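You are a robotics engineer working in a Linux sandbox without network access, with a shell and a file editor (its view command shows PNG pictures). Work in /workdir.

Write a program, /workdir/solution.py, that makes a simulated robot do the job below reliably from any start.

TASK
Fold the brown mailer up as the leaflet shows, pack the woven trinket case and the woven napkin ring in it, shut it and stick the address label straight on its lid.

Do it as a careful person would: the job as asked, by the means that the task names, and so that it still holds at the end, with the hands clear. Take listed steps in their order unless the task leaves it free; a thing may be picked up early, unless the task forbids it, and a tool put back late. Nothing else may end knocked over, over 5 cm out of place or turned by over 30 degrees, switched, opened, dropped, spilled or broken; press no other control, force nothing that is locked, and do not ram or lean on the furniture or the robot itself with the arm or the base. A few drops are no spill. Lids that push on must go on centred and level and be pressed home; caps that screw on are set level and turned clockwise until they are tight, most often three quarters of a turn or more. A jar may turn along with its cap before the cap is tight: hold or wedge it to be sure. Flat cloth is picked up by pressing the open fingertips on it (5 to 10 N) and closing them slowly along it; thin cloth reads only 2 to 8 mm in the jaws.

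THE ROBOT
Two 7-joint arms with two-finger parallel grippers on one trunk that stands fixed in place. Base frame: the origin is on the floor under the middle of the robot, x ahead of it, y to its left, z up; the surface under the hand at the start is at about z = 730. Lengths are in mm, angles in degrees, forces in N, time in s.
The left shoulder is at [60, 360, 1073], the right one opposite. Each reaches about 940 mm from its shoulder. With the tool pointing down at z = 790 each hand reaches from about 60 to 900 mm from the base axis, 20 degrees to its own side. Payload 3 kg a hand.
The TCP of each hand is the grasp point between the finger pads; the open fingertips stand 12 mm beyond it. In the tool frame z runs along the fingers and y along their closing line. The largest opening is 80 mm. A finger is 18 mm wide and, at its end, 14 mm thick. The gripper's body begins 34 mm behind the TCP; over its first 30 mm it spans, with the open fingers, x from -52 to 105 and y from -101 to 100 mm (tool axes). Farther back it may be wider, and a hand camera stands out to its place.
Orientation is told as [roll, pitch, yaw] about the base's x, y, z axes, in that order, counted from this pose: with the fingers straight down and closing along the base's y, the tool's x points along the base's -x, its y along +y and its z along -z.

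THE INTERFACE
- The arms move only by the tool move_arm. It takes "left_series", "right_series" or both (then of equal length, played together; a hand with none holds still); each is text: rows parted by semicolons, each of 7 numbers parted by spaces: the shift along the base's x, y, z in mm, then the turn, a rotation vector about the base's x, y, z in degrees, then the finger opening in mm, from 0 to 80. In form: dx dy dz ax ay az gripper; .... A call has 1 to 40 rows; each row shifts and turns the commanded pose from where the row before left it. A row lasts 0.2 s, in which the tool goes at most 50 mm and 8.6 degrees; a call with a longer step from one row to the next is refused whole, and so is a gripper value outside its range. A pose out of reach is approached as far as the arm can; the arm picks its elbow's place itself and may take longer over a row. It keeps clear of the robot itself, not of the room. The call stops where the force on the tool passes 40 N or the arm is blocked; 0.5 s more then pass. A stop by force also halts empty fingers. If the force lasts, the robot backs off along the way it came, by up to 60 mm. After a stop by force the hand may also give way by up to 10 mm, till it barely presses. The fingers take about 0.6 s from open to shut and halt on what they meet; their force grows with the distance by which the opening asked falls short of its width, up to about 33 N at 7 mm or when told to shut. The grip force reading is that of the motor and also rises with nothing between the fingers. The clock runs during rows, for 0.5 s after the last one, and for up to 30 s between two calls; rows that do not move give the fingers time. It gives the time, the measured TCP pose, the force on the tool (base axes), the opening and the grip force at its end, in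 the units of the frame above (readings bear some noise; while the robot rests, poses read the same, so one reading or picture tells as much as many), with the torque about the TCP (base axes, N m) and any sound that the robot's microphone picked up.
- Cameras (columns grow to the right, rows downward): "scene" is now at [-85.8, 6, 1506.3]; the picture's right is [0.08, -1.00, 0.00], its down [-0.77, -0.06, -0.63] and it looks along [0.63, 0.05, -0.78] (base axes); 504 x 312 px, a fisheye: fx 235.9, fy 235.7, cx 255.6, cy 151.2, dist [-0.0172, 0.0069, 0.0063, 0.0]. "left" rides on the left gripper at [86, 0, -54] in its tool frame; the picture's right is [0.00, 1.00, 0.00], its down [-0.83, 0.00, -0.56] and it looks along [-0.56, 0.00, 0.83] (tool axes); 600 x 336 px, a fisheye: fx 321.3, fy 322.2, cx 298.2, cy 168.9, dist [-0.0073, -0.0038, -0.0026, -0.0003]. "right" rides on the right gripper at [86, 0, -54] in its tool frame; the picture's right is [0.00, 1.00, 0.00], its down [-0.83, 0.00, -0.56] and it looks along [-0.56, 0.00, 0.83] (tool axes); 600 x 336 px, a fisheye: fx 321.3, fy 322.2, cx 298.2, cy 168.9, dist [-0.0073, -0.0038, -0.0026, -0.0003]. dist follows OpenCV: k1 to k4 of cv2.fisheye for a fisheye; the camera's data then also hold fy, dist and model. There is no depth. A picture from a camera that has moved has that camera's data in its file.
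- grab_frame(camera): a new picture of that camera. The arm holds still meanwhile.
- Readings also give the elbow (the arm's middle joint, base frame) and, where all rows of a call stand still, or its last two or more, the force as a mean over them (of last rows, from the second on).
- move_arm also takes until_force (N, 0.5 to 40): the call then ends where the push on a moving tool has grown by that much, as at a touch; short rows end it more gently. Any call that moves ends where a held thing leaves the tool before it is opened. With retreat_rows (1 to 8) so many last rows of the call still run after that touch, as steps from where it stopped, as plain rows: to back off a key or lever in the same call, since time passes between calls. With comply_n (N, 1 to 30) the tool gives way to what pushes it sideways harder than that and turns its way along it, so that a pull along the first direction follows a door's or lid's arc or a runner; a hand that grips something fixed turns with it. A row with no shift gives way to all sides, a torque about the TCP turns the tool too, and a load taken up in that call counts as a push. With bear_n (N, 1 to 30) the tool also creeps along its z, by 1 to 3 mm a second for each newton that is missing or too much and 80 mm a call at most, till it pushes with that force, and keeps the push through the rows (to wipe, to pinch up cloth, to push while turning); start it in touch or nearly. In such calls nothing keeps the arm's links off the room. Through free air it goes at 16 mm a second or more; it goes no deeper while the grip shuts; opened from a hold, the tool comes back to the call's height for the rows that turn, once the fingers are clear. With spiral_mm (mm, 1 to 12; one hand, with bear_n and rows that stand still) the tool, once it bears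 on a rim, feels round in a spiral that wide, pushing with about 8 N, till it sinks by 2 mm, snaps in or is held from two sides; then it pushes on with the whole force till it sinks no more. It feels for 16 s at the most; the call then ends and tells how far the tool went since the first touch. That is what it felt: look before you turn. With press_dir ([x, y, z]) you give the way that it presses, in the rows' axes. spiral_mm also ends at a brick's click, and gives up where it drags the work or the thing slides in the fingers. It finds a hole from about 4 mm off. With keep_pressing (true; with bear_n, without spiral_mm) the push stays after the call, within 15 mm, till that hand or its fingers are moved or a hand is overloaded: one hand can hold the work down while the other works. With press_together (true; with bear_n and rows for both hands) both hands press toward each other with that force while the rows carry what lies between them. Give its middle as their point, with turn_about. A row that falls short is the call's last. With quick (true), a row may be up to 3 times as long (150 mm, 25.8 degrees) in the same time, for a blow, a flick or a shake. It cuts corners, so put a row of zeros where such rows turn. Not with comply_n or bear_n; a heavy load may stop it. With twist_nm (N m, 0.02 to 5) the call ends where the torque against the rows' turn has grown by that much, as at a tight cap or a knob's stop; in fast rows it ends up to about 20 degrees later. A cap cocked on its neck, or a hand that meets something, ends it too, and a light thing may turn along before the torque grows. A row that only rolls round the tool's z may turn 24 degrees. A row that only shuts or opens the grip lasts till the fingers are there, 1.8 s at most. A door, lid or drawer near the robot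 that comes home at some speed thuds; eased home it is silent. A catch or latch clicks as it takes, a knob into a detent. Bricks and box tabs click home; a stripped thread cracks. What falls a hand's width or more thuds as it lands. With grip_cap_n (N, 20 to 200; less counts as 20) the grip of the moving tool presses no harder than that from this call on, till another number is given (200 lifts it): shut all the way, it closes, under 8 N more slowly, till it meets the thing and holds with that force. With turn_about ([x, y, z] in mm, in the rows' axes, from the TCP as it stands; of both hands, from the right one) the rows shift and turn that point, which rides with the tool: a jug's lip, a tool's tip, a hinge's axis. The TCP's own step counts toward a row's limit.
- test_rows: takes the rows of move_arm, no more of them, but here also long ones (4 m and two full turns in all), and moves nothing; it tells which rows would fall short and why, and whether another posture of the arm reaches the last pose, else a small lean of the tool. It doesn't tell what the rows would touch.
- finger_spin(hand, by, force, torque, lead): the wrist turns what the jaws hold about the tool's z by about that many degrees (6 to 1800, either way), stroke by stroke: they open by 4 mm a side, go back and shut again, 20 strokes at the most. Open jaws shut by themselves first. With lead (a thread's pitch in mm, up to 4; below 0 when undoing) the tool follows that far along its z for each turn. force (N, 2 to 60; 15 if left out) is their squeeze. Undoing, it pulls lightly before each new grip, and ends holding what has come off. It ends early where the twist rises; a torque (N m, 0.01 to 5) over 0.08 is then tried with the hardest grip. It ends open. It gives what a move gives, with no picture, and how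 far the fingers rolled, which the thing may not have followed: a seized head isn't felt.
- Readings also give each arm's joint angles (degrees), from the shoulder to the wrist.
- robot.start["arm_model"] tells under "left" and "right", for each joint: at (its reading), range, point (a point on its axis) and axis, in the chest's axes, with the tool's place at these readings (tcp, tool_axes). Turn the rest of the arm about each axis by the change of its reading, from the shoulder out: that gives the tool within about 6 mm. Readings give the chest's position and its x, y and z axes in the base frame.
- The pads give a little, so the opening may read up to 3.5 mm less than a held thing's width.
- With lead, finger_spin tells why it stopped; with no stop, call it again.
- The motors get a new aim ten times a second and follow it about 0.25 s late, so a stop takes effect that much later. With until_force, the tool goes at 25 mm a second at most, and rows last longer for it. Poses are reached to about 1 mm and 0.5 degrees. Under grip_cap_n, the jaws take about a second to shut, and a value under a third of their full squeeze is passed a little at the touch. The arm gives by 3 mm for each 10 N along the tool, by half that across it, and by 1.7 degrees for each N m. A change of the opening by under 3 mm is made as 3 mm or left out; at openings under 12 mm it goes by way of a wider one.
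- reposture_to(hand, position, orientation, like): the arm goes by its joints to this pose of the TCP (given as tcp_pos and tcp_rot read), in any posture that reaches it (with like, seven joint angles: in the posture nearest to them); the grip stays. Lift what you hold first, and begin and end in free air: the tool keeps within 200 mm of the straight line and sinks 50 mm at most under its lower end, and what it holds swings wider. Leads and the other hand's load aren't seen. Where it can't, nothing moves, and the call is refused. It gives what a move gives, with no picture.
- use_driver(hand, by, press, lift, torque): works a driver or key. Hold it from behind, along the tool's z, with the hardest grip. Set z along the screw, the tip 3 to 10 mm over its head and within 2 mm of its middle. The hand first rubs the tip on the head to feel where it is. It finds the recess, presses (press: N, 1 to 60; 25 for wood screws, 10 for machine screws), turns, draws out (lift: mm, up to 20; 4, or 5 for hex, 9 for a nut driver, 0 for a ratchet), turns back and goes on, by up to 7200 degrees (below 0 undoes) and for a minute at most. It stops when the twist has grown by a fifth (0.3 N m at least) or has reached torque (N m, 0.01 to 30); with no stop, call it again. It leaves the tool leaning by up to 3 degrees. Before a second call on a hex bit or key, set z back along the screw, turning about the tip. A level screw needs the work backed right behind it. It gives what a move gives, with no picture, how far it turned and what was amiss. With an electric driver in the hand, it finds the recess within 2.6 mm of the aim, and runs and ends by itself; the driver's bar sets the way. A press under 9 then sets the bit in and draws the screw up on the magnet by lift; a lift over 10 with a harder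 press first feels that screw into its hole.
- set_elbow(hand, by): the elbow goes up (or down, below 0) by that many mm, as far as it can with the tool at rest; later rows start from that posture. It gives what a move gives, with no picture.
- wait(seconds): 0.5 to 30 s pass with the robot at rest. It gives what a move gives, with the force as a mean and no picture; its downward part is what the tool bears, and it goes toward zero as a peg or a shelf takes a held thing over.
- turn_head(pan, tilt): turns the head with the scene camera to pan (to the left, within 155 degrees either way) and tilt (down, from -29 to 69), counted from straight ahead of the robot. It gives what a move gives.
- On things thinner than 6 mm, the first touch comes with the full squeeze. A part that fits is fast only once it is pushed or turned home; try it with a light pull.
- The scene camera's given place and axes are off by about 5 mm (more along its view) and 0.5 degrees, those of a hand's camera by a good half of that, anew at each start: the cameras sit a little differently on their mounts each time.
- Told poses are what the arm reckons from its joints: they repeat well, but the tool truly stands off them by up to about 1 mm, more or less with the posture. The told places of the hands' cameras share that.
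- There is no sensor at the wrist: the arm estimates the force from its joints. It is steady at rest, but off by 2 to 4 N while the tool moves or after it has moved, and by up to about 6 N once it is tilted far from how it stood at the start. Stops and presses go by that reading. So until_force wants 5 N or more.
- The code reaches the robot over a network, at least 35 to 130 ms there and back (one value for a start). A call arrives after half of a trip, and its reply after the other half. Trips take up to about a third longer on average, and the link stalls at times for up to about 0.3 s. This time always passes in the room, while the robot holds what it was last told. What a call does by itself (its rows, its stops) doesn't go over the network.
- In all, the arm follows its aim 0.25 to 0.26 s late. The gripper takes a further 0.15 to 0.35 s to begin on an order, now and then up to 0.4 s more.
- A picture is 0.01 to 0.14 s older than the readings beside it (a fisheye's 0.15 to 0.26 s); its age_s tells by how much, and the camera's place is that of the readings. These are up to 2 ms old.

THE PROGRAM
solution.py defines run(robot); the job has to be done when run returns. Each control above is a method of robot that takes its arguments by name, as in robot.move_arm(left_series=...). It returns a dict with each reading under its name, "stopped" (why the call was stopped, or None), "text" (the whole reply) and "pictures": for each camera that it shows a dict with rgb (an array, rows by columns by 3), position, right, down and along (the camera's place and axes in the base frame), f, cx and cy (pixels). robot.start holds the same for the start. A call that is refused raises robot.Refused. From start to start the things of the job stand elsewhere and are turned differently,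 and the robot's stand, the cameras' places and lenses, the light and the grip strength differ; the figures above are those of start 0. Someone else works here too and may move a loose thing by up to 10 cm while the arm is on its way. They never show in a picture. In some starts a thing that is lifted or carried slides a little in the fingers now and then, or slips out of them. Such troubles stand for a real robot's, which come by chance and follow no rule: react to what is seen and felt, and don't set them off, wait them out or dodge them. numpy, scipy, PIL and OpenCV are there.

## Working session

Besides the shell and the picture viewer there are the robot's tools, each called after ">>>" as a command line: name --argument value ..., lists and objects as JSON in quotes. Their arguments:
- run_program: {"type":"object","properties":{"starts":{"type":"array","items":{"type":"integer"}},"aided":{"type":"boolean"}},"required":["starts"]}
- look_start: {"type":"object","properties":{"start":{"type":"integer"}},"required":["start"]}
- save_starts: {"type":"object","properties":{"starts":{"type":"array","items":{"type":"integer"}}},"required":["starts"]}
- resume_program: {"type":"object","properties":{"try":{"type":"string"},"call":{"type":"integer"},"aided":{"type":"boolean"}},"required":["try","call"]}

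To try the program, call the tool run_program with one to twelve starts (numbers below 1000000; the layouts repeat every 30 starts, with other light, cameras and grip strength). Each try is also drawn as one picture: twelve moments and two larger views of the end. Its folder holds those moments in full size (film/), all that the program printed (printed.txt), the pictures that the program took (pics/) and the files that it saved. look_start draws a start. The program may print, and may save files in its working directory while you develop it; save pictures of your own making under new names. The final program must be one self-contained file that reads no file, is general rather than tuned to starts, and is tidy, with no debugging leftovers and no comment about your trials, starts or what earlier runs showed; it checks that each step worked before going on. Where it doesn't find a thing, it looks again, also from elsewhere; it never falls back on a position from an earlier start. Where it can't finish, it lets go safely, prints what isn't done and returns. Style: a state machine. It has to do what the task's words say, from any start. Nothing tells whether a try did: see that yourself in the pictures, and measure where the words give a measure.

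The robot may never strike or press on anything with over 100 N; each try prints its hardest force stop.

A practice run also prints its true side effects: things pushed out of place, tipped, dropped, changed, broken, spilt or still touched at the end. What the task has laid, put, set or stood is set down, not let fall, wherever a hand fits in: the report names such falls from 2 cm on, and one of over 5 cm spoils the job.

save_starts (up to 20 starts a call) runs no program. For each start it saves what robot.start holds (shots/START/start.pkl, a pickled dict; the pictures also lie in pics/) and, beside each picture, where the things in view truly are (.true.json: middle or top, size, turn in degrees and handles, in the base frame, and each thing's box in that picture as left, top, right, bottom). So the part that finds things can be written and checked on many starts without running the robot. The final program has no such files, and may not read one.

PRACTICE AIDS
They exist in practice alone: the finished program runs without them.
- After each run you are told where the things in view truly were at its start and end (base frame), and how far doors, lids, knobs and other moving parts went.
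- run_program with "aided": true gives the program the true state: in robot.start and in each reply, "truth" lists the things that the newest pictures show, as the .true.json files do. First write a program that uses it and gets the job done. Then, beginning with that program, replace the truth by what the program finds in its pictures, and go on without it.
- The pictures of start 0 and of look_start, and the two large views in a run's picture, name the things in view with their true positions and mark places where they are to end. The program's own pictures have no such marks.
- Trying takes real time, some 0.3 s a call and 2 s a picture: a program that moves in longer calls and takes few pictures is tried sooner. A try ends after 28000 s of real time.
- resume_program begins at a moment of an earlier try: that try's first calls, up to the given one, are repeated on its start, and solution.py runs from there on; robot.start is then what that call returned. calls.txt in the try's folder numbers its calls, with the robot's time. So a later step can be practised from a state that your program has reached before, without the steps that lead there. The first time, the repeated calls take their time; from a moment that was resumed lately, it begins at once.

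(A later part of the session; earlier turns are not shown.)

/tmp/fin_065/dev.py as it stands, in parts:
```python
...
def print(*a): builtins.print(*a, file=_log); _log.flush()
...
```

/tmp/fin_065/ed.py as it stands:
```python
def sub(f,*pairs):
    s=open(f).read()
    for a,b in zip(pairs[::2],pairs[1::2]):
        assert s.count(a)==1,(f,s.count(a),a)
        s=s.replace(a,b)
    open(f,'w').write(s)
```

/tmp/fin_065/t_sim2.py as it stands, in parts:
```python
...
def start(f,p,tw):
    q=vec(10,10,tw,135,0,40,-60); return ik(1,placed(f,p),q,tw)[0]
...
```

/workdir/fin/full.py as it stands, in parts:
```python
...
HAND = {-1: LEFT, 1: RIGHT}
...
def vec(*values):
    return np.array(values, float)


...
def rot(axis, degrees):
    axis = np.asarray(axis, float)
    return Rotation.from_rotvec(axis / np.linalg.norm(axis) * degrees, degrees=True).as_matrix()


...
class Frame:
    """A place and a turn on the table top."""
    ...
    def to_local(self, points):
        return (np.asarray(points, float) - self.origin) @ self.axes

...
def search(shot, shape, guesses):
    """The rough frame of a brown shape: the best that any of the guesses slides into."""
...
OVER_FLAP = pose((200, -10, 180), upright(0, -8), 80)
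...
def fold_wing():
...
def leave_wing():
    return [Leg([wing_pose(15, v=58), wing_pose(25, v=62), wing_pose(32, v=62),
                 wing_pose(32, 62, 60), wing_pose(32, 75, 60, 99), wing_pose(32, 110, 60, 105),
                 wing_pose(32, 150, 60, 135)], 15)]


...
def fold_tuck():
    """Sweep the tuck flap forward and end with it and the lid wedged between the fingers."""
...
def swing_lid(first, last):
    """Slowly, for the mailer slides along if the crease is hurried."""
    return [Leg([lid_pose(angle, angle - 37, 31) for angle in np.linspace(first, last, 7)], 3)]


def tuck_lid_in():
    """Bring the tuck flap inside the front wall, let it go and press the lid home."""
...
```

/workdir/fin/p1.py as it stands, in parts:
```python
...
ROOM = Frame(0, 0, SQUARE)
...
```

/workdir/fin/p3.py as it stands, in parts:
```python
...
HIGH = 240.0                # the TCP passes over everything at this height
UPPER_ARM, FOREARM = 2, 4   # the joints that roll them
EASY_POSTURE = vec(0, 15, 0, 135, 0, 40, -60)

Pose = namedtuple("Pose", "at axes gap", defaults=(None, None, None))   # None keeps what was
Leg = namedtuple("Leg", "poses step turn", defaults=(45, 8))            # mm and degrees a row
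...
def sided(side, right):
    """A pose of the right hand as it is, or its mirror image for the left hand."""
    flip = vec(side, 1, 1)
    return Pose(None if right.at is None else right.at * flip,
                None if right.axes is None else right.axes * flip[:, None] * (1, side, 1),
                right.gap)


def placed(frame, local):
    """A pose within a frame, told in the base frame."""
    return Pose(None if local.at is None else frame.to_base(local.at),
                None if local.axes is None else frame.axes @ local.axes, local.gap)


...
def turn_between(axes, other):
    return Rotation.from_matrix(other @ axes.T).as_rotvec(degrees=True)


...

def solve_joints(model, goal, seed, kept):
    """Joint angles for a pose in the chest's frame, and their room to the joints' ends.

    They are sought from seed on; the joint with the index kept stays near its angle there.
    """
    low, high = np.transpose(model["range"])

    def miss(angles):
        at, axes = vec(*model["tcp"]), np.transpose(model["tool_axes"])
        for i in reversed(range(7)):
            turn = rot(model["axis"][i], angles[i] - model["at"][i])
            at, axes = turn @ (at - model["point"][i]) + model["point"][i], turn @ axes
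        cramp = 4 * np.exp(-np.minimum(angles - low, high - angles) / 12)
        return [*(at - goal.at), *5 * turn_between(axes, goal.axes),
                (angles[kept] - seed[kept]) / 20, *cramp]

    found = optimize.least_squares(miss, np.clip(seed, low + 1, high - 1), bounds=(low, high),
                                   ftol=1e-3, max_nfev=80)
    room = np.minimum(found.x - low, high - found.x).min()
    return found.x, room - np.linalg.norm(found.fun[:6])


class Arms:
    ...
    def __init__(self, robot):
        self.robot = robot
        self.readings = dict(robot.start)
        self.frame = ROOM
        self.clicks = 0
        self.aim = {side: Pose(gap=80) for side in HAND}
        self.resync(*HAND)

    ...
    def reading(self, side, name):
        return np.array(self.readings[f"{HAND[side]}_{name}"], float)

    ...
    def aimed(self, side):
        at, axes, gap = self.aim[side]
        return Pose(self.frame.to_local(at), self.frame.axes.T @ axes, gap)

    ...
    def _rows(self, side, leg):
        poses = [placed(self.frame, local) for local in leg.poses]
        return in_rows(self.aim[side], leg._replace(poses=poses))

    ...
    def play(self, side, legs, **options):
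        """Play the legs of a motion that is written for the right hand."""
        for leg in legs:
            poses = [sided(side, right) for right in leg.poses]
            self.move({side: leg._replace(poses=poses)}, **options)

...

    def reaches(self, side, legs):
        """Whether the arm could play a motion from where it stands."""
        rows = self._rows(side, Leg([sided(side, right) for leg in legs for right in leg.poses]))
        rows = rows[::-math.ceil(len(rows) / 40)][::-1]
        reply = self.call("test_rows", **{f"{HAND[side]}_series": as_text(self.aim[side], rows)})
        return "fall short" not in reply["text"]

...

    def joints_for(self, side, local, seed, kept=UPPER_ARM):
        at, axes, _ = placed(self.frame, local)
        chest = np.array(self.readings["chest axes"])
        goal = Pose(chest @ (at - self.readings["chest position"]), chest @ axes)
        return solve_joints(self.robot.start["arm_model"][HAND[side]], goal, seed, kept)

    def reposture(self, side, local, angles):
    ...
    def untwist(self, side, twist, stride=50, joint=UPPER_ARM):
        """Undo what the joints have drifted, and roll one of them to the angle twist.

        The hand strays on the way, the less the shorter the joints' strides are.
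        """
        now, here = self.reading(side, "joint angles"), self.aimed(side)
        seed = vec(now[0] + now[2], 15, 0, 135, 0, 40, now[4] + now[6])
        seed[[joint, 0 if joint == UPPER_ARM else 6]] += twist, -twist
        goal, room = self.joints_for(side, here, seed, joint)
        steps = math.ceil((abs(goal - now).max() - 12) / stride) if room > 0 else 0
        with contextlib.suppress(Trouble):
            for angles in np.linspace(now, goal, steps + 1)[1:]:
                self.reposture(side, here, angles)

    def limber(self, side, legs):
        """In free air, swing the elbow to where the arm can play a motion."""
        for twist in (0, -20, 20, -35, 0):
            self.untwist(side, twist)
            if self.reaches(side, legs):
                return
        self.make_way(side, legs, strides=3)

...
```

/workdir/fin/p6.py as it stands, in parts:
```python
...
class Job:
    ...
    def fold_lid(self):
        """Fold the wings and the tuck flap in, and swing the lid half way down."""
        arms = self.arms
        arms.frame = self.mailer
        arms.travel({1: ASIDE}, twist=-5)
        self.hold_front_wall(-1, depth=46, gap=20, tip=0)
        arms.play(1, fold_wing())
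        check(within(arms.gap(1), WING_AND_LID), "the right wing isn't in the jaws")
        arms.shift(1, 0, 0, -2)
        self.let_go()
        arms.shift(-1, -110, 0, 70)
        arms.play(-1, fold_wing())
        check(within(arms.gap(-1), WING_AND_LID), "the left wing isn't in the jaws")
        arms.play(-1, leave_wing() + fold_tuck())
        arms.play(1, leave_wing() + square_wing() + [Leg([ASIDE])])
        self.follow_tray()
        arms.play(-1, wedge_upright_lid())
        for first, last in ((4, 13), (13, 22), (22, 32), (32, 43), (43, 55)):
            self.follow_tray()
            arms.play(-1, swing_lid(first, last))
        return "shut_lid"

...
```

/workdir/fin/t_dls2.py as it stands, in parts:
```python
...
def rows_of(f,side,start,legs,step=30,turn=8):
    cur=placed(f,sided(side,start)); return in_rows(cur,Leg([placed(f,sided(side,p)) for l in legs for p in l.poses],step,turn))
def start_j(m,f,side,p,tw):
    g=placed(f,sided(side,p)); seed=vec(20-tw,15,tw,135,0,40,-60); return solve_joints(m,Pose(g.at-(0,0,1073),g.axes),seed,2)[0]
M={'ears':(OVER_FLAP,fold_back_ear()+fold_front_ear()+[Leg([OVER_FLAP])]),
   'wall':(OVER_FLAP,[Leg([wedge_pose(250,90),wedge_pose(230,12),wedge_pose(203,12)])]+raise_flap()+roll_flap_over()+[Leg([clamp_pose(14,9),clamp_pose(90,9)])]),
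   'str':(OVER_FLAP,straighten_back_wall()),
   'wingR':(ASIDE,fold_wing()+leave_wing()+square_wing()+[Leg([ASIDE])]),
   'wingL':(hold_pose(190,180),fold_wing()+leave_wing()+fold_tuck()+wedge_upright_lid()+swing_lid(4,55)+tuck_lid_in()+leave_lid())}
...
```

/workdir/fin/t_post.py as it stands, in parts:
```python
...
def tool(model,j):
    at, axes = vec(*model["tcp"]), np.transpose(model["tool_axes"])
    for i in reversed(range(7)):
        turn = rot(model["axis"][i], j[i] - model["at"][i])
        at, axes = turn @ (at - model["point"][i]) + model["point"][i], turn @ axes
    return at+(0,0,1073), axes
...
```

```bash
cd /workdir; cat fin/dev.py; ls runs | tail -20; sed -n 1,30p runs/087_start44/log.txt | cut -c1-250; head -c 1500 fin/t_post.py
```

```text
# ================= development harness
import builtins, pickle, os, sys, time, traceback
_log = open('log.txt', 'w')
np.set_printoptions(precision=1, suppress=True, linewidth=250)
def print(*a): builtins.print(*a, file=_log); _log.flush()
_T = {}; _n = [0]; _last = ['']; _job = [None]
_SHT = {'brown mailer ': '', 'right ': 'R', 'left ': 'L', ' wall': '', 'wall ': '', 'lid wing': 'wing', 'tuck flap': 'tuck', ' ear': 'Ear'}
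def _short(n):
    for a, c in _SHT.items(): n = n.replace(a, c)
    return n
def _FR(n):
    t = _T.get(n); return t and Frame(*t['centre'][:2], t['yaw'])
_shown = {}
def _delta():
    out = []
    for n, t in sorted(_T.items()):
        if 'now' in t:
            if abs(t['now'] - _shown.get(n, 0)) > 2.5: _shown[n] = t['now']; out.append('%s=%.0f' % (_short(n), t['now']))
        elif 'centre' in t and 'yaw' in t:
            p = vec(*t['centre'], t['yaw'], t.get('tilt', 0))
            if n not in _shown or abs(p - _shown[n]).max() > 2.5: _shown[n] = p; out.append('%s%s' % (n.split()[-1], p.astype(int).tolist()))
    return ' '.join(out).replace(', ', ',')
_call = Arms.call
def call(self, control, **a):
    r = _call(self, control, **a); _n[0] += 1
    for t in r.get('truth') or []: _T[t['name']] = t
    extra = [l[:200] for l in r['text'].split('\n') if l and not l.startswith(('clock', 'left_', 'right_', 'chest', 'head pan', 'stops so far', 'left joints allow', 'right joints allow', 'taken', 'every'))]
    extra = ['touch' if 'as was asked' in l else l for l in extra]
    f = [x for x in traceback.extract_stack()[:-1] if x.name not in ('move', 'go', 'play', 'shift', 'travel', 'call', '<listcomp>', 'reposture')][-1]
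    if control in ('move_arm', 'reposture_to'):
        ss = [s for s in HAND if HAND[s] + '_series' in a or a.get('hand') == HAND[s]]
        d = ' '.join('%s%s g%.1f F%s' % (HAND[s][0], np.round(self.point(s)).astype(int).tolist() if self.point(s)[2] > 7 else np.round(self.point(s), 1).tolist(), self.gap(s), np.round(self.frame.axes.T @ self.reading(s, 'wrist_force')).astype(int).tolist()) for s in ss).replace(', ', ',')
        J = ' J' + str([np.round(self.reading(s, 'joint angles')).astype(int).tolist() for s in ss]).replace(', ', ',')
        print(_n[0], 't%.0f' % self.readings['clock'], f.name[:9], d, '|', _delta(), *(['!!', *extra] if extra else []), J)
    elif control == 'test_rows': print(_n[0], 'test', r['text'][:300])
    elif control == 'grab_frame':
        d = _delta()
        if d: print(_n[0], 'pic', a['camera'], d)
    return r
Arms.call = call
_fit = fit
def fit(shots, shape, guess, *a, **k):
    fr, q = _fit(shots, shape, guess, *a, **k)
    name = [n for n, s in dict(BLANK=BLANK, R1=RAISED[1], L1=RAISED[-1], TRAY=TRAY, PARCEL=PARCEL, LABEL=LABEL, STUCK=STUCK_LABEL).items() if s is shape][0]
    t = _FR('address label' if name in ('LABEL', 'STUCK') else 'brown mailer')
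    print('   fit', _n[0], name, [s.camera for s in shots], 'q%.2f' % q, vec(fr.x, fr.y, fr.yaw), 'moved', guess.offset(fr), 'err', t and t.offset(fr), *([s.mount for s in shots[:2]] if k.get('calibrate') else []))
    return fr, q
_ft = find_thing
def find_thing(shot, thing, *a, **k):
    p = _ft(shot, thing, *a, **k); t = _T.get('woven ' + thing.name)
    print('   thing', _n[0], thing.name, p, 'err', None if p is None or t is None else p - t['centre'][:2]); return p
_bs = brown_share
def brown_share(*a):
    v = _bs(*a); print('   brown', v); return v
class Halt(Exception): pass
def _wrap(name):
    f = getattr(Job, name)
    def g(self):
        if name == STOP: raise Halt()
        print('==', name, 'call', _n[0], 't%.0f' % self.arms.readings['clock'], 'cpu%.0f' % time.process_time(), *[np.round(self.arms.reading(s, 'joint angles')).astype(int) for s in HAND])
        d = {k: v for k, v in self.__dict__.items() if k != 'arms'}
        fr = lambda x: x and (x.x, x.y, x.yaw)
        t = d['table']
        st = dict(state=name, n=_n[0], aim={s: tuple(p) for s, p in self.arms.aim.items()}, frame=fr(self.arms.frame), T=_T,
                  frames={k: fr(v) for k, v in d.items() if isinstance(v, Frame)}, carried=self.carried and self.carried.name,
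                  plain={k: v for k, v in d.items() if not isinstance(v, (Frame, Table, Thing)) and k not in ('packed',)},
                  table=t and (t.edge, t.left, t.leaflet, fr(t.label), {k.name: v for k, v in t.things.items()}))
        pickle.dump(st, open('state_%d.pkl' % _n[0], 'wb'))
        try: return f(self)
        except Trouble as e:
            if STRICT and name not in ('make_room', 'pack', 'bring_to_brink', 'calibrate'): print('TROUBLE', name, e); raise Halt()
            raise
    setattr(Job, name, g)
for _s in itertools.chain(*Job.STEPS.values()): _wrap(_s)
def run(robot):
    job = Job(robot); state = 'survey'
    for t in robot.start.get('truth') or []: _T[t['name']] = t
    if RESUME:
        st = pickle.load(open(RESUME, 'rb')); state = st['state']; _n[0] = st['n']; _T.update(st['T'])
        job.arms.aim = {s: Pose(*p) for s, p in st['aim'].items()}; job.arms.frame = Frame(*st['frame'])
        job.__dict__.update(st['plain']); job.__dict__.update({k: Frame(*v) for k, v in st['frames'].items()})
        by = {t.name: t for t in THINGS}; job.carried = by.get(st['carried'])
        e, l, lf, lab, th = st['table']; job.table = Table(e, l); job.table.leaflet = lf; job.table.label = Frame(*lab); job.table.things = {by[k]: v for k, v in th.items()}
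    try: job.run(state)
    except Halt:
        for c in ('scene', LEFT, RIGHT): job.arms.call('grab_frame', camera=c)
    except Exception: print(traceback.format_exc())
    _shown.clear(); print('END t%.0f' % job.arms.readings['clock'], _delta())
085_start35
085_start36
085_start37
085_start52
085_start62
085_start63
086_start37
086_start42
086_start43
086_start45
086_start52
086_start62
087_start38
087_start39
087_start43
087_start44
087_start46
087_start50
087_start51
087_start55
== survey call 0 t0 cpu1 [ 15  -5   5 131   1  54  20] [  6 -16   8 142   3  53  12]
1 t3 rest l[-440,520,278] g80.0 F[2,0,-2] r[439,520,278] g80.0 F[-2,1,2] | label[461,-329,805,-73,0] mailer[397,-55,731,-105,0] feeder[502,-316,767,-73,0] ring[563,184,740,71,0] case[676,191,741,-106,0]  J[[8,-11,-18,138,-4,52,-97],[6,-10,-16,138,-3,
2 t5 untwist l[-440,520,278] g80.0 F[1,0,1] |   J[[-19,-10,9,138,2,52,-102]]
3 t6 untwist r[440,520,278] g80.0 F[-1,0,4] |   J[[-16,-10,6,138,2,52,-101]]
   fit 6 BLANK ['scene'] q0.99 [ 399.2  -44.6 -105. ] moved [-0.1 -0.2 -1. ] err [-10.6  -0.6  -0. ]
   thing 6 trinket case [681.  204.9] err [ 5.  13.9]
   thing 6 napkin ring [564.7 195.8] err [ 1.7 11.8]
   fit 6 LABEL ['scene'] q1.00 [ 464.4 -319.4  -72.3] moved [ 3.  -1.6 -0.3] err [-8.2  6.1  0.7]
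== calibrate call 6 t9 cpu2 [ -19  -10    8  138    2   52 -102] [ -16  -10    6  138    2   52 -101]
7 t13 calibrate l[-101,567,233] g80.0 F[0,0,1] r[220,567,233] g80.0 F[2,1,3] |   J[[3,11,24,120,-6,50,-149],[0,4,15,130,-1,47,-164]]
8 t14 untwist l[-100,567,234] g80.0 F[1,0,0] |   J[[18,10,9,120,-2,50,-152]]
12 t22 calibrate l[-100,431,234] g80.0 F[0,1,1] r[221,430,233] g80.0 F[0,2,3] |   J[[22,-9,13,144,3,45,33],[-9,-21,31,154,15,46,10]]
13 t23 untwist r[220,430,234] g80.0 F[2,-1,3] |   J[[11,-19,10,154,5,45,17]]
   fit 16 BLANK ['left', 'left'] q0.92 [ 397.5  -55.9 -105.4] moved [11.3  1.3 -0.4] err [ 0.7  0.7 -0.4] [ 2.3  2.3 -4.3 -0.1  0.1 -0. ] [ 2.3  2.3 -4.3 -0.1  0.1 -0. ]
   fit 16 BLANK ['right', 'right'] q0.95 [ 395.4  -53.5 -105.1] moved [ 9.6 -1.3 -0. ] err [-1.  -1.9 -0.1] [-1.7  5.1 -0.5 -0.2  0.1  0.1] [-1.7  5.1 -0.5 -0.2  0.1  0.1]
   fit 16 LABEL ['left'] q0.00 [ 464.4 -319.4  -72.3] moved [0. 0. 0.] err [-8.2  6.1  0.7]
   fit 16 LABEL ['right'] q0.98 [ 460.6 -327.8  -72.7] moved [ 6.9 -6.2 -0.4] err [-1.3 -0.1  0.3]
   fit 16 LABEL ['left'] q0.00 [ 464.4 -319.4  -72.3] moved [0. 0. 0.] err [-8.2  6.1  0.7]
   fit 16 LABEL ['right'] q1.00 [ 460.5 -326.9  -72.8] moved [ 6.  -6.  -0.5] err [-2.2  0.1  0.2]
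== make_room call 16 t24 cpu3 [ 22  -9  13 144   3  45  33] [ 11 -19  10 154   5  45  17]
17 t29 pick l[0,1,100] g72.0 F[0,-1,0] | leaflet[846,12,863,-90,0]  J[[11,34,3,107,-3,40,16]]
   thing 19 trinket case [678.4 189.3] err [ 2.4 -1.7]
20 t31 pick l[1,1,33] g72.0 F[0,-1,1] |   J[[13,42,3,104,-3,34,18]]
21 t33 feel_down l[0,1,8] g72.0 F[1,1,0] |   J[[13,45,3,103,-4,32,18]]
22 t34 pick l[0,1,9] g53.1 F[1,0,0] |   J[[13,45,3,103,-4,32,18]]
23 t35 carry l[0,1,40] g53.1 F[0,0,1] | case[676,189,773,-105,0]  J[[13,41,3,105,-3,34,18]]
24 t37 carry l[1,1,39] g53.1 F[1,-1,-1] | case[677,359,772,-105,0]  J[[-2,38,2,110,-2,32,1]]
25 t38 carry l[1,1,23] g53.1 F[0,-1,2] | case[677,359,756,-105,0]  J[[-2,40,2,110,-2,30,2]]
26 t40 feel_down l[1,1,9] g53.1 F[0,0,1] | case[678,359,741,-105,0] !! touch  J[[-2,42,2,109,-2,29,2]]
27 t41 set_down l[1,1,8] g60.3 F[-1,1,0] |   J[[-2,42,2,109,-2,29,2]]
import pickle,sys
exec(''.join(open(f'/workdir/fin/p{k}.py').read() for k in (1,3,4)))
S=pickle.load(open('/workdir/shots/4/start.pkl','rb')); np.set_printoptions(precision=0,suppress=True,linewidth=200)
def tool(model,j):
    at, axes = vec(*model["tcp"]), np.transpose(model["tool_axes"])
    for i in reversed(range(7)):
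        turn = rot(model["axis"][i], j[i] - model["at"][i])
        at, axes = turn @ (at - model["point"][i]) + model["point"][i], turn @ axes
    return at+(0,0,1073), axes
def ik(side,p,q,tw):
    m=S['arm_model'][HAND[side]]
    def miss(j):
        at,ax=tool(m,j); return [*(at-p.at),*5*turn_between(ax,p.axes),j[2]-tw]
    r=optimize.least_squares(miss,q); return r.x,r.cost
M={'bear':fold_back_ear(),'fear':fold_front_ear(),'straight':straighten_back_wall(),'flap':[Leg([wedge_pose(250,90),wedge_pose(230,12)])]+raise_flap(),'roll':roll_flap_over(),'wing':fold_wing()+leave_wing(),'sq':square_wing(),'tuck':fold_tuck(),'hold':take_front_wall(39,40,4)}
if __name__=='__main__':
  for x,y in eval(sys.argv[1]):
    f=Frame(x,y,-90); print('work',x,y)
    for name,legs in M.items():
      row=[]
      for tw in eval(sys.argv[2]):
        q=vec(10,10,tw,135,0,40,-60); Q=[]
        cur=placed(f,OVER_FLAP)
        for l in legs:
            for p in in_rows(cur,Leg([placed(f,a) for a in l.poses],60,15)):
                q,c=ik(1,p,q,tw); Q.append(q); cur=p
        Q=np.array(Q); row.append('tw%d J2 %d..%d J4 %d J5 %d..%d J6 %d..%d J7 %d..%d'%(tw,Q[:,1].min(),Q[:,1].
```

```bash
cd /workdir; cat > /tmp/j6.py <<'E'
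import re,glob,sys
for d in sorted(sum([glob.glob('runs/%s_*'%r) for r in sys.argv[1:]],[])):
    st=None; m={}
    for l in open(d+'/log.txt'):
        if l.startswith('=='): st=l.split()[1]; continue
        g=re.search(r' J(\[\[.*\]\])\s*$',l)
        if not g: continue
        Js=eval(g.group(1)); sides=re.findall(r' ([lr])\[',l.split('|')[0])
        for s,J in zip(sides,Js):
            if st in ('right_ears','left_ears','left_wall','right_wall','fold_lid','shut_lid'):
                k=(st,s); o=m.get(k,(99,0)); m[k]=(min(o[0],J[5]),max(o[1],abs(J[4])))
    print(d[5:],' '.join('%s:%s %d/%d'%(k[0][0]+k[0].split('_')[1][0],k[1],*v) for k,v in m.items() if v[0]<22 or v[1]>90))
E
python3 /tmp/j6.py 085 086 087; cd fin; cat > /tmp/el.py <<'E'
exec(open('t_dls2.py').read().split("if __name__=='__main__':\n  for name")[0])
def elbow(m,j):
    at=vec(*m['point'][3])
    for i in reversed(range(3)):
        t=rot(m['axis'][i],j[i]-m['at'][i]); at=t@(at-m['point'][i])+m['point'][i]
    return at+(0,0,1073)
for side in (1,-1):
  m=S['arm_model'][HAND[side]]
  for x,y in ((450,100),(550,250)):
    f=Frame(x,y,-90)
    js={tw:start_j(m,f,side,OVER_FLAP,tw) for tw in (-45,-30,-10,0,10,20,40,60)}
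    print(side,x,y,[(tw,elbow(m,j).round().tolist()) for tw,j in js.items()])
    for a,b in ((10,-30),(10,-10),(20,-30),(20,60)):
        mid=tool(m,(js[a]+js[b])/2)[0]; print('    stray',a,b,abs(js[a]-js[b]).max().round(),f.to_local(mid)-f.to_local(tool(m,js[a])[0]))
E
python3 /tmp/el.py
```

```text
085_start35 re:r -5/114 re:l -2/18 le:r 12/14 le:l -2/94 lw:l 10/58 lw:r 2/10 rw:l -2/32 rw:r 3/46 fl:r 7/164 fl:l 4/62 sl:l 9/127
085_start36 re:r 4/119 re:l -4/13 le:r 6/15 le:l -3/105 lw:l 10/69 lw:r -3/13 rw:l -7/32 rw:r 7/72 fl:r 12/162 fl:l 4/73 sl:l 11/114
085_start37 re:r 4/121 re:l -1/24 le:r 5/16 le:l -1/106 lw:l 12/69 lw:r -4/14 rw:l -6/30 rw:r 5/67 fl:r 13/164 fl:l 6/72 sl:l 9/118
085_start52 re:r -2/129 re:l -10/31 le:r 13/16 le:l -9/96 lw:l 2/60 lw:r 2/16 rw:l -9/91 rw:r -2/68
085_start62 re:r -10/68 re:l -1/18 le:r 17/14 le:l 0/84 lw:l 10/49 lw:r 7/14 rw:l -1/32 rw:r 5/45 fl:r 2/163 fl:l -1/57 sl:l -33/164
085_start63 re:r -4/110 re:l -1/16 le:r 11/14 le:l -1/92 lw:l 12/56 lw:r 1/8 rw:l -2/28 rw:r 5/50 fl:r 7/164 fl:l 5/63 sl:l 5/124
086_start37 re:r 5/116 re:l -2/24 le:r 5/17 le:l -1/106 lw:l 12/69 lw:r -4/15 rw:l -6/28 rw:r 6/69 fl:r 12/163 fl:l 6/72 sl:l 9/106
086_start42 re:r 2/130 re:l -7/16 le:r 0/19 le:l -7/117 lw:l 8/81 lw:r -9/18 rw:l -13/40 rw:r 1/86 fl:r 17/164 fl:l 1/81 sl:l 19/103
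086_start43 
086_start45 re:r -19/75 re:l -1/22 le:r 13/14 le:l -1/93 lw:l 11/58 lw:r 3/10 rw:l -2/30 rw:r 4/43 fl:r 6/164 fl:l 3/59 sl:l 8/128
086_start52 re:r -3/50 re:l 3/18 le:l 3/26 lw:l 12/24 lw:r 13/17 rw:l 3/27 rw:r 7/32 fl:r 4/158 fl:l 4/60 sl:l -19/38
086_start62 re:r -10/66 re:l -1/22 le:r 17/14 le:l 0/87 lw:l 10/52 lw:r 7/14 rw:l -1/33 rw:r 5/45 fl:r 1/164 fl:l -1/70 sl:l 11/141
087_start38 re:r 0/116 re:l -3/9 le:r 9/14 le:l -2/99 lw:l 10/66 lw:r -1/8 rw:l -5/32 rw:r 5/58 fl:r 9/164 fl:l 5/66 sl:l 12/123
087_start39 re:r -33/164 re:l -2/9 le:r 12/13 le:l -2/96 lw:l 10/60 lw:r 2/11 rw:l -3/31 rw:r 3/46 fl:r 9/164 fl:l 5/65 sl:l 10/122
087_start43 re:r -33/152 re:l -8/11 le:r 1/18 le:l -7/116 lw:l 7/79 lw:r -9/17 rw:l -13/40 rw:r 1/84 fl:r 16/164 fl:l 1/78 sl:l 16/113
087_start44 re:r -3/115 re:l -3/16 le:r 12/14 le:l -3/95 lw:l 9/60 lw:r 2/9 rw:l -4/36 rw:r 3/49 fl:r 9/163 fl:l 4/66 sl:l 9/128
087_start46 re:r 2/123 re:l -5/18 le:r -4/28 le:l -4/121 lw:l 10/84 lw:r -12/21 rw:l -12/33 rw:r -3/88 fl:r 19/164 fl:l 2/87 sl:l 10/100
087_start50 re:r 6/113 re:l -1/16 le:r 6/17 le:l -1/102 lw:l 13/64 lw:r -2/16 rw:l -5/26 rw:r 7/68 fl:r 11/164 fl:l 7/71 sl:l 5/107
087_start51 re:r 2/114 re:l -2/16 le:r 7/16 le:l -1/102 lw:l 12/65 lw:r -1/5 rw:l -5/28 rw:r 8/59 fl:r 9/164 fl:l 4/71 sl:l -28/52
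087_start55 re:r -22/72 re:l -3/21 le:r 13/13 le:l -2/94 lw:l 9/58 lw:r 3/11 rw:l -3/35 rw:r 3/45 fl:r 9/164 fl:l 6/66 sl:l 11/120
1 450 100 [(-45, [128.0, -302.0, 1387.0]), (-30, [130.0, -304.0, 1387.0]), (-10, [132.0, -306.0, 1387.0]), (0, [132.0, -307.0, 1387.0]), (10, [133.0, -308.0, 1387.0]), (20, [134.0, -309.0, 1387.0]), (40, [136.0, -312.0, 1387.0]), (60, [140.0, -317.0, 1387.0])]
    stray 10 -30 40.0 [ 0. -0. -1.]
    stray 10 -10 20.0 [ 0. -0. -0.]
    stray 20 -30 50.0 [ 0. -0. -1.]
    stray 20 60 40.0 [ 1. -0. -2.]
1 550 250 [(-45, [153.0, -140.0, 1296.0]), (-30, [179.0, -169.0, 1310.0]), (-10, [207.0, -201.0, 1317.0]), (0, [221.0, -215.0, 1318.0]), (10, [234.0, -230.0, 1317.0]), (20, [247.0, -245.0, 1314.0]), (40, [279.0, -278.0, 1301.0]), (60, [319.0, -320.0, 1267.0])]
    stray 10 -30 40.0 [  4.  -4. -17.]
    stray 10 -10 20.0 [ 1. -1. -4.]
    stray 20 -30 50.0 [  6.  -7. -26.]
    stray 20 60 40.0 [ -0. -15. -28.]
-1 450 100 [(-45, [90.0, 421.0, 1392.0]), (-30, [84.0, 395.0, 1397.0]), (-10, [79.0, 369.0, 1399.0]), (0, [76.0, 357.0, 1399.0]), (10, [73.0, 346.0, 1399.0]), (20, [71.0, 333.0, 1398.0]), (40, [64.0, 303.0, 1394.0]), (60, [52.0, 248.0, 1380.0])]
    stray 10 -30 40.0 [0. 2. 5.]
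    stray 10 -10 20.0 [0. 0. 1.]
    stray 20 -30 51.0 [1. 2. 8.]
    stray 20 60 42.0 [ 4.  3. 13.]
-1 550 250 [(-45, [161.0, 359.0, 1384.0]), (-30, [160.0, 366.0, 1384.0]), (-10, [159.0, 373.0, 1384.0]), (0, [158.0, 376.0, 1384.0]), (10, [158.0, 379.0, 1384.0]), (20, [157.0, 382.0, 1384.0]), (40, [156.0, 390.0, 1384.0]), (60, [154.0, 407.0, 1382.0])]
    stray 10 -30 40.0 [ 0. -1. -2.]
    stray 10 -10 20.0 [ 0. -0. -0.]
    stray 20 -30 50.0 [ 0. -1. -3.]
    stray 20 60 40.0 [ 0. -2. -5.]
```

```bash
cd /workdir/fin; cp -r /workdir/fin /workdir/fin_087; cat > /tmp/e1.py <<'E'
from ed import sub
sub('p3.py',
'''UPPER_ARM, FOREARM = 2, 4   # the joints that roll them
''','''UPPER_ARM, FOREARM = 2, 4   # the joints that roll them
WRIST = 5                   # where this joint passes zero, the wrist flips over
''',
'''def solve_joints(model, goal, seed, kept):
''','''def arm_at(model, angles):
    """The tool's pose in the chest's frame, and each joint's point and axis."""
    turn, shift, joints = np.eye(3), np.zeros(3), []
    for point, axis, change in zip(model["point"], model["axis"], angles - vec(*model["at"])):
        point, axis = turn @ point + shift, turn @ axis
        joints.append((point, axis))
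        step = rot(axis, change)
        turn, shift = step @ turn, step @ (shift - point) + point
    return Pose(turn @ model["tcp"] + shift, turn @ np.transpose(model["tool_axes"])), joints


def ease_along(model, goals, angles):
    """How far the joints stay from their ends while they follow poses by the least moves."""
    low, high = np.array(model["range"], float).T
    low[WRIST], ease = -5, np.inf
    for goal in goals:
        for _ in range(2):
            (at, axes, _), joints = arm_at(model, angles)
            rates = [[*np.cross(axis, at - point) / 1000, *axis] for point, axis in joints]
            miss = [*np.degrees(goal.at - at) / 1000, *turn_between(axes, goal.axes)]
            angles = angles + miss @ np.linalg.pinv(rates)
        ease = min(ease, *(angles - low), *(high - angles))
    return ease


def solve_joints(model, goal, seed, kept):
''',
'''        at, axes = vec(*model["tcp"]), np.transpose(model["tool_axes"])
        for i in reversed(range(7)):
            turn = rot(model["axis"][i], angles[i] - model["at"][i])
            at, axes = turn @ (at - model["point"][i]) + model["point"][i], turn @ axes
''','''        (at, axes, _), _ = arm_at(model, angles)
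''',
'''        self.frame = ROOM
        self.clicks = 0
''','''        self.models = {side: robot.start["arm_model"][HAND[side]] for side in HAND}
        self.frame = ROOM
        self.clicks = 0
''',
'''    def reaches(self, side, legs):
        """Whether the arm could play a motion from where it stands."""
        rows = self._rows(side, Leg([sided(side, right) for leg in legs for right in leg.poses]))
''','''    def _motion(self, side, legs):
        return self._rows(side, Leg([sided(side, right) for leg in legs for right in leg.poses]))

    def reaches(self, side, legs):
        """Whether the arm could play a motion from where it stands."""
        rows = self._motion(side, legs)
''',
'''    def joints_for(self, side, local, seed, kept=UPPER_ARM):
        at, axes, _ = placed(self.frame, local)
        chest = np.array(self.readings["chest axes"])
        goal = Pose(chest @ (at - self.readings["chest position"]), chest @ axes)
        return solve_joints(self.robot.start["arm_model"][HAND[side]], goal, seed, kept)
''','''    def from_chest(self, goal):
        chest = np.array(self.readings["chest axes"])
        return Pose(chest @ (goal.at - self.readings["chest position"]), chest @ goal.axes)

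    def joints_for(self, side, local, seed, kept=UPPER_ARM):
        goal = self.from_chest(placed(self.frame, local))
        return solve_joints(self.models[side], goal, seed, kept)

    def twisted(self, side, twist, joint=UPPER_ARM):
        """An easy posture for the present pose with a joint at the angle twist, and its room."""
        now = self.reading(side, "joint angles")
        seed = vec(now[0] + now[2], 15, 0, 135, 0, 40, now[4] + now[6])
        seed[[joint, 0 if joint == UPPER_ARM else 6]] += twist, -twist
        return self.joints_for(side, self.aimed(side), seed, joint)
''',
'''        seed = vec(now[0] + now[2], 15, 0, 135, 0, 40, now[4] + now[6])
        seed[[joint, 0 if joint == UPPER_ARM else 6]] += twist, -twist
        goal, room = self.joints_for(side, here, seed, joint)
''','''        goal, room = self.twisted(side, twist, joint)
''',
'''    def limber(self, side, legs):
        """In free air, swing the elbow to where the arm can play a motion."""
        for twist in (0, -20, 20, -35, 0):
            self.untwist(side, twist)
            if self.reaches(side, legs):
                return
''','''    def limber(self, side, legs, later=()):
        """In free air, swing the elbow to where the arm plays a motion, and a later one, easily."""
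        way = [self.from_chest(row) for row in self._motion(side, [*legs, *later])]

        def merit(twist):
            ease = ease_along(self.models[side], way, self.twisted(side, twist)[0])
            print("   ease", twist, round(ease))  # DEV
            return min(ease, 15) - abs(twist) / 20

        for twist in sorted(range(-45, 61, 15), key=merit, reverse=True):
            self.untwist(side, twist, stride=25)
            if self.reaches(side, legs):
                return
        self.untwist(side, 0, stride=25)
''')
sub('p6.py',
'''        arms.shift(-1, -110, 0, 70)
        arms.play(-1, fold_wing())
''','''        arms.shift(-1, -110, 0, 70)
        arms.limber(-1, fold_wing() + leave_wing() + fold_tuck(), swing_lid(4, 55) + tuck_lid_in())
        arms.play(-1, fold_wing())
''')
E
PYTHONPATH=. python3 /tmp/e1.py; cat > t_ease.py <<'E'
exec(open('t_dls2.py').read().split("if __name__=='__main__':\n  for name")[0])
import time
for name,side in (('ears',1),('ears',-1),('wall',1),('wall',-1),('wingL',-1)):
    m=S['arm_model'][HAND[side]]; print(name,side)
    for x,y in ((431,30),(441,78),(440,200),(500,168),(520,270),(577,100)):
        f=Frame(x,y,-90); rows=[Pose(r.at-(0,0,1073),r.axes) for r in rows_of(f,side,*M[name],step=45)]; t=time.time()
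        print('  ',x,y,' '.join('%d:%3d'%(tw,ease_along(m,rows,start_j(m,f,side,M[name][0],tw))) for tw in range(-45,61,15)),'%.1fs'%(time.time()-t))
E
python3 t_ease.py; grep -n "def rot" -A4 p1.py
```

```text
ears 1
   431 30 -45: 11 -30: 11 -15:  7 0:  3 15:-32 30:-22 45:-61 60:-62 1.0s
   441 78 -45: 12 -30: 10 -15:  6 0:  0 15:-31 30:-434 45:-68 60:-26 1.0s
   440 200 -45:  9 -30:  5 -15:  2 0:-71 15:-74 30:-19 45:-16 60:-15 1.1s
   500 168 -45: 16 -30: 12 -15:  8 0: -3 15:-13 30:-11 45:-10 60:-10 1.0s
   520 270 -45: 19 -30: 12 -15:  6 0:  2 15:  0 30: -1 45: -1 60:  0 1.1s
   577 100 -45: 23 -30: 19 -15: 13 0:  5 15:  0 30: -2 45: -2 60: -2 1.1s
ears -1
   431 30 -45:-61 -30:  5 -15:  5 0:  4 15:  0 30:-5562 45:-65 60:-55 1.0s
   441 78 -45:-48 -30:  1 -15:  2 0:  2 15:  2 30:  0 45:-26 60:-33 1.2s
   440 200 -45:-11 -30: -4 -15: -3 0: -2 15: -1 30: -1 45: -1 60: -4 1.5s
   500 168 -45:  7 -30:  7 -15:  8 0:  8 15:  8 30:  6 45:  1 60: -1 1.8s
   520 270 -45: 13 -30: 13 -15: 13 0: 13 15: 11 30:  9 45:  8 60:  7 1.8s
   577 100 -45: 23 -30: 22 -15: 19 0: 16 15: 11 30:  4 45:  2 60:  1 1.7s
wall 1
   431 30 -45: -1 -30: 11 -15: 11 0: 11 15: 11 30: 11 45: 11 60:  6 0.7s
   441 78 -45: 17 -30: 17 -15: 16 0: 16 15: 16 30: 11 45:  3 60:  0 0.7s
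   440 200 -45: 20 -30: 18 -15: 16 0:  9 15:  0 30: -2 45: -2 60: -2 0.9s
   500 168 -45: 25 -30: 23 -15: 19 0: 12 15:  7 30:  4 45:  4 60:  8 0.9s
   520 270 -45: 31 -30: 24 -15: 16 0: 11 15:  8 30:  8 45: 11 60: 20 1.0s
   577 100 -45: 33 -30: 29 -15: 25 0: 20 15: 16 30: 14 45: 15 60: 21 0.9s
wall -1
   431 30 -45:  2 -30:  8 -15:  9 0:  9 15:  9 30:  9 45:  9 60: 10 0.9s
   441 78 -45:  7 -30:  9 -15: 10 0: 10 15: 10 30: 10 45: 10 60: 11 0.7s
   440 200 -45: 12 -30: 12 -15: 11 0:  8 15:  8 30: 10 45: 12 60: 14 0.5s
   500 168 -45: 23 -30: 21 -15: 17 0: 15 15: 15 30: 15 45: 17 60: 18 0.5s
   520 270 -45: 26 -30: 22 -15: 18 0: 16 15: 15 30: 16 45: 17 60: 19 0.5s
   577 100 -45: 34 -30: 30 -15: 27 0: 25 15: 24 30: 23 45: 23 60: 25 0.5s
wingL -1
   431 30 -45: -3 -30:-21 -15: -4 0: 10 15: 11 30: 12 45: -4 60: 10 1.2s
   441 78 -45:  6 -30: -9 -15:  4 0: 11 15: 11 30: 12 45:-12 60: 16 1.2s
   440 200 -45:  7 -30:-14 -15:  4 0:  8 15:  9 30:-29 45:-28 60: 13 1.3s
   500 168 -45:-28 -30:-20 -15:-20 0:-27 15:  4 30:  9 45: 13 60: 14 1.1s
   520 270 -45:-34 -30:-27 -15:-27 0:-28 15:-1658 30:-4079 45:  3 60:  6 1.1s
   577 100 -45: -8 -30: -8 -15: -8 0: -8 15: -8 30:  3 45: 12 60: 16 1.0s
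47:def rot(axis, degrees):
48-    axis = np.asarray(axis, float)
49-    return Rotation.from_rotvec(axis / np.linalg.norm(axis) * degrees, degrees=True).as_matrix()
50-
51-
```

```bash
cd /workdir; awk '/== take_label/{f=1} f' runs/087_start39/log.txt | cut -c1-330 | head -40
```

```text
== take_label call 361 t626 cpu7 [-11   0  37 142   0  38  27] [ 50   5 -26 137  28  35 -88]
362 t630 take_labe l[-261,21,190] g79.9 F[1,0,-1] |   J[[-13,1,2,140,22,44,-116]]
363 t632 take_labe r[60,0,203] g39.8 F[0,-1,-1] |   J[[36,-1,-35,140,0,41,-104]]
364 t634 untwist r[60,0,203] g39.8 F[1,-1,0] |   J[[36,-1,-35,140,-1,41,-104]]
   fit 366 LABEL ['right'] q1.00 [ 524.6 -301.1  -74.8] moved [ 0.9 -0.7  3.2] err [-1.4  2.   0.2]
   way 56.333333333333336 -20 [ -17.5    7.6   26.3  156.1 -150.4   36.8   58.3]
367 t641 pose_for_ r[-1,20,190] g39.8 F[1,-1,-1] |   J[[-5,-1,12,147,-137,21,44]]
368 test every row is in reach
369 t643 take_labe r[-1,-40,101] g39.8 F[0,-1,-2] |   J[[-4,7,13,156,-151,36,61]]
370 t644 take_labe r[0,-22,77] g39.8 F[1,-4,-3] |   J[[-4,14,13,152,-151,39,60]]
371 t647 take_labe r[0,-24,84] g0.4 F[1,-5,1] | label[526,-301,814,-75,0] !! stopped in row 8 (right hand): the force on the tool passed its limit at 40 N (the readings are from after the stop); the commanded pose is now the measured one  J[[-4,12,13,153,-151,38,61]]
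take_label: stopped in row 8 (right hand): the force on the tool passed its limit at 40 N (the readings are from after the stop); the commanded pose is now the measured one
372 t648 withdraw l[-692,189,190] g79.9 F[2,-1,-1] |   J[[-13,1,2,140,22,43,-116]]
373 test every row is in reach
374 t649 rise l[-692,189,228] g79.9 F[1,0,-2] |   J[[-13,-4,2,139,20,49,-114]]
375 test every row is in reach
376 t651 rise r[0,-25,232] g0.4 F[1,-3,-5] | label[517,-304,943,-75,46]  J[[-7,-15,12,155,-135,14,41]]
== take_label call 376 t651 cpu10 [ -13   -4    2  139   20   49 -114] [  -7  -15   12  155 -135   14   41]
377 t653 take_labe l[-259,20,191] g79.9 F[1,1,-2] |   J[[-13,1,2,140,22,44,-116]]
378 t656 take_labe r[60,0,204] g40.3 F[-1,-2,-2] | label[521,-359,908,-74,88]  J[[19,-1,-18,140,0,41,-105]]
379 t657 untwist r[60,0,202] g40.3 F[0,-1,-1] |   J[[19,0,-18,140,0,40,-105]]
382 t661 rest l[-439,520,278] g79.9 F[2,0,1] r[440,519,278] g79.9 F[0,-1,-3] | label[482,-429,983,-90,85]  J[[-14,-10,4,138,1,52,-101],[12,-11,-22,138,-5,52,-96]]
383 t662 untwist r[440,520,277] g79.9 F[1,-1,-3] | label[480,-432,982,-90,90]  J[[-17,-10,7,138,2,52,-101]]
392 pic scene label[480,-435,982,-90,90]
take_label: the label is nowhere to be seen
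399 t677 withdraw l[-716,191,278] g79.9 F[1,-1,0] |   J[[-14,-10,4,138,1,52,-101]]
400 test every row is in reach
401 t678 rise l[-716,191,278] g79.9 F[1,-1,0] |   J[[-14,-10,4,138,1,52,-101]]
402 t679 withdraw r[132,-41,277] g79.9 F[1,-1,-3] |   J[[-17,-10,7,138,2,52,-101]]
403 test every row is in reach
404 t679 rise r[133,-41,277] g79.9 F[1,-1,-3] |   J[[-17,-10,7,138,2,52,-101]]
== take_label call 404 t679 cpu13 [ -14  -10    4  138    1   52 -101] [ -17  -10    7  138    2   52 -101]
405 t681 take_labe l[-260,19,190] g79.9 F[1,1,-2] |   J[[-12,1,1,140,22,44,-115]]
406 t683 take_labe r[60,0,203] g40.0 F[-1,-2,-1] | label[518,-361,907,-75,92]  J[[-12,0,12,140,0,41,-105]]
408 pic right label[521,-361,908,-75,88]
409 t686 rest l[-439,521,278] g79.9 F[0,1,-1] r[440,520,278] g79.9 F[-2,-3,-1] | label[476,-435,983,-90,96]  J[[-14,-10,4,138,0,52,-100],[-16,-10,6,138,1,52,-101]]
412 pic scene label[479,-435,983,-90,90]
take_label: the label is nowhere to be seen
425 t700 withdraw l[-716,190,278] g79.9 F[0,1,-1] |   J[[-14,-10,4,138,0,52,-100]]
426 test every row is in reach
```

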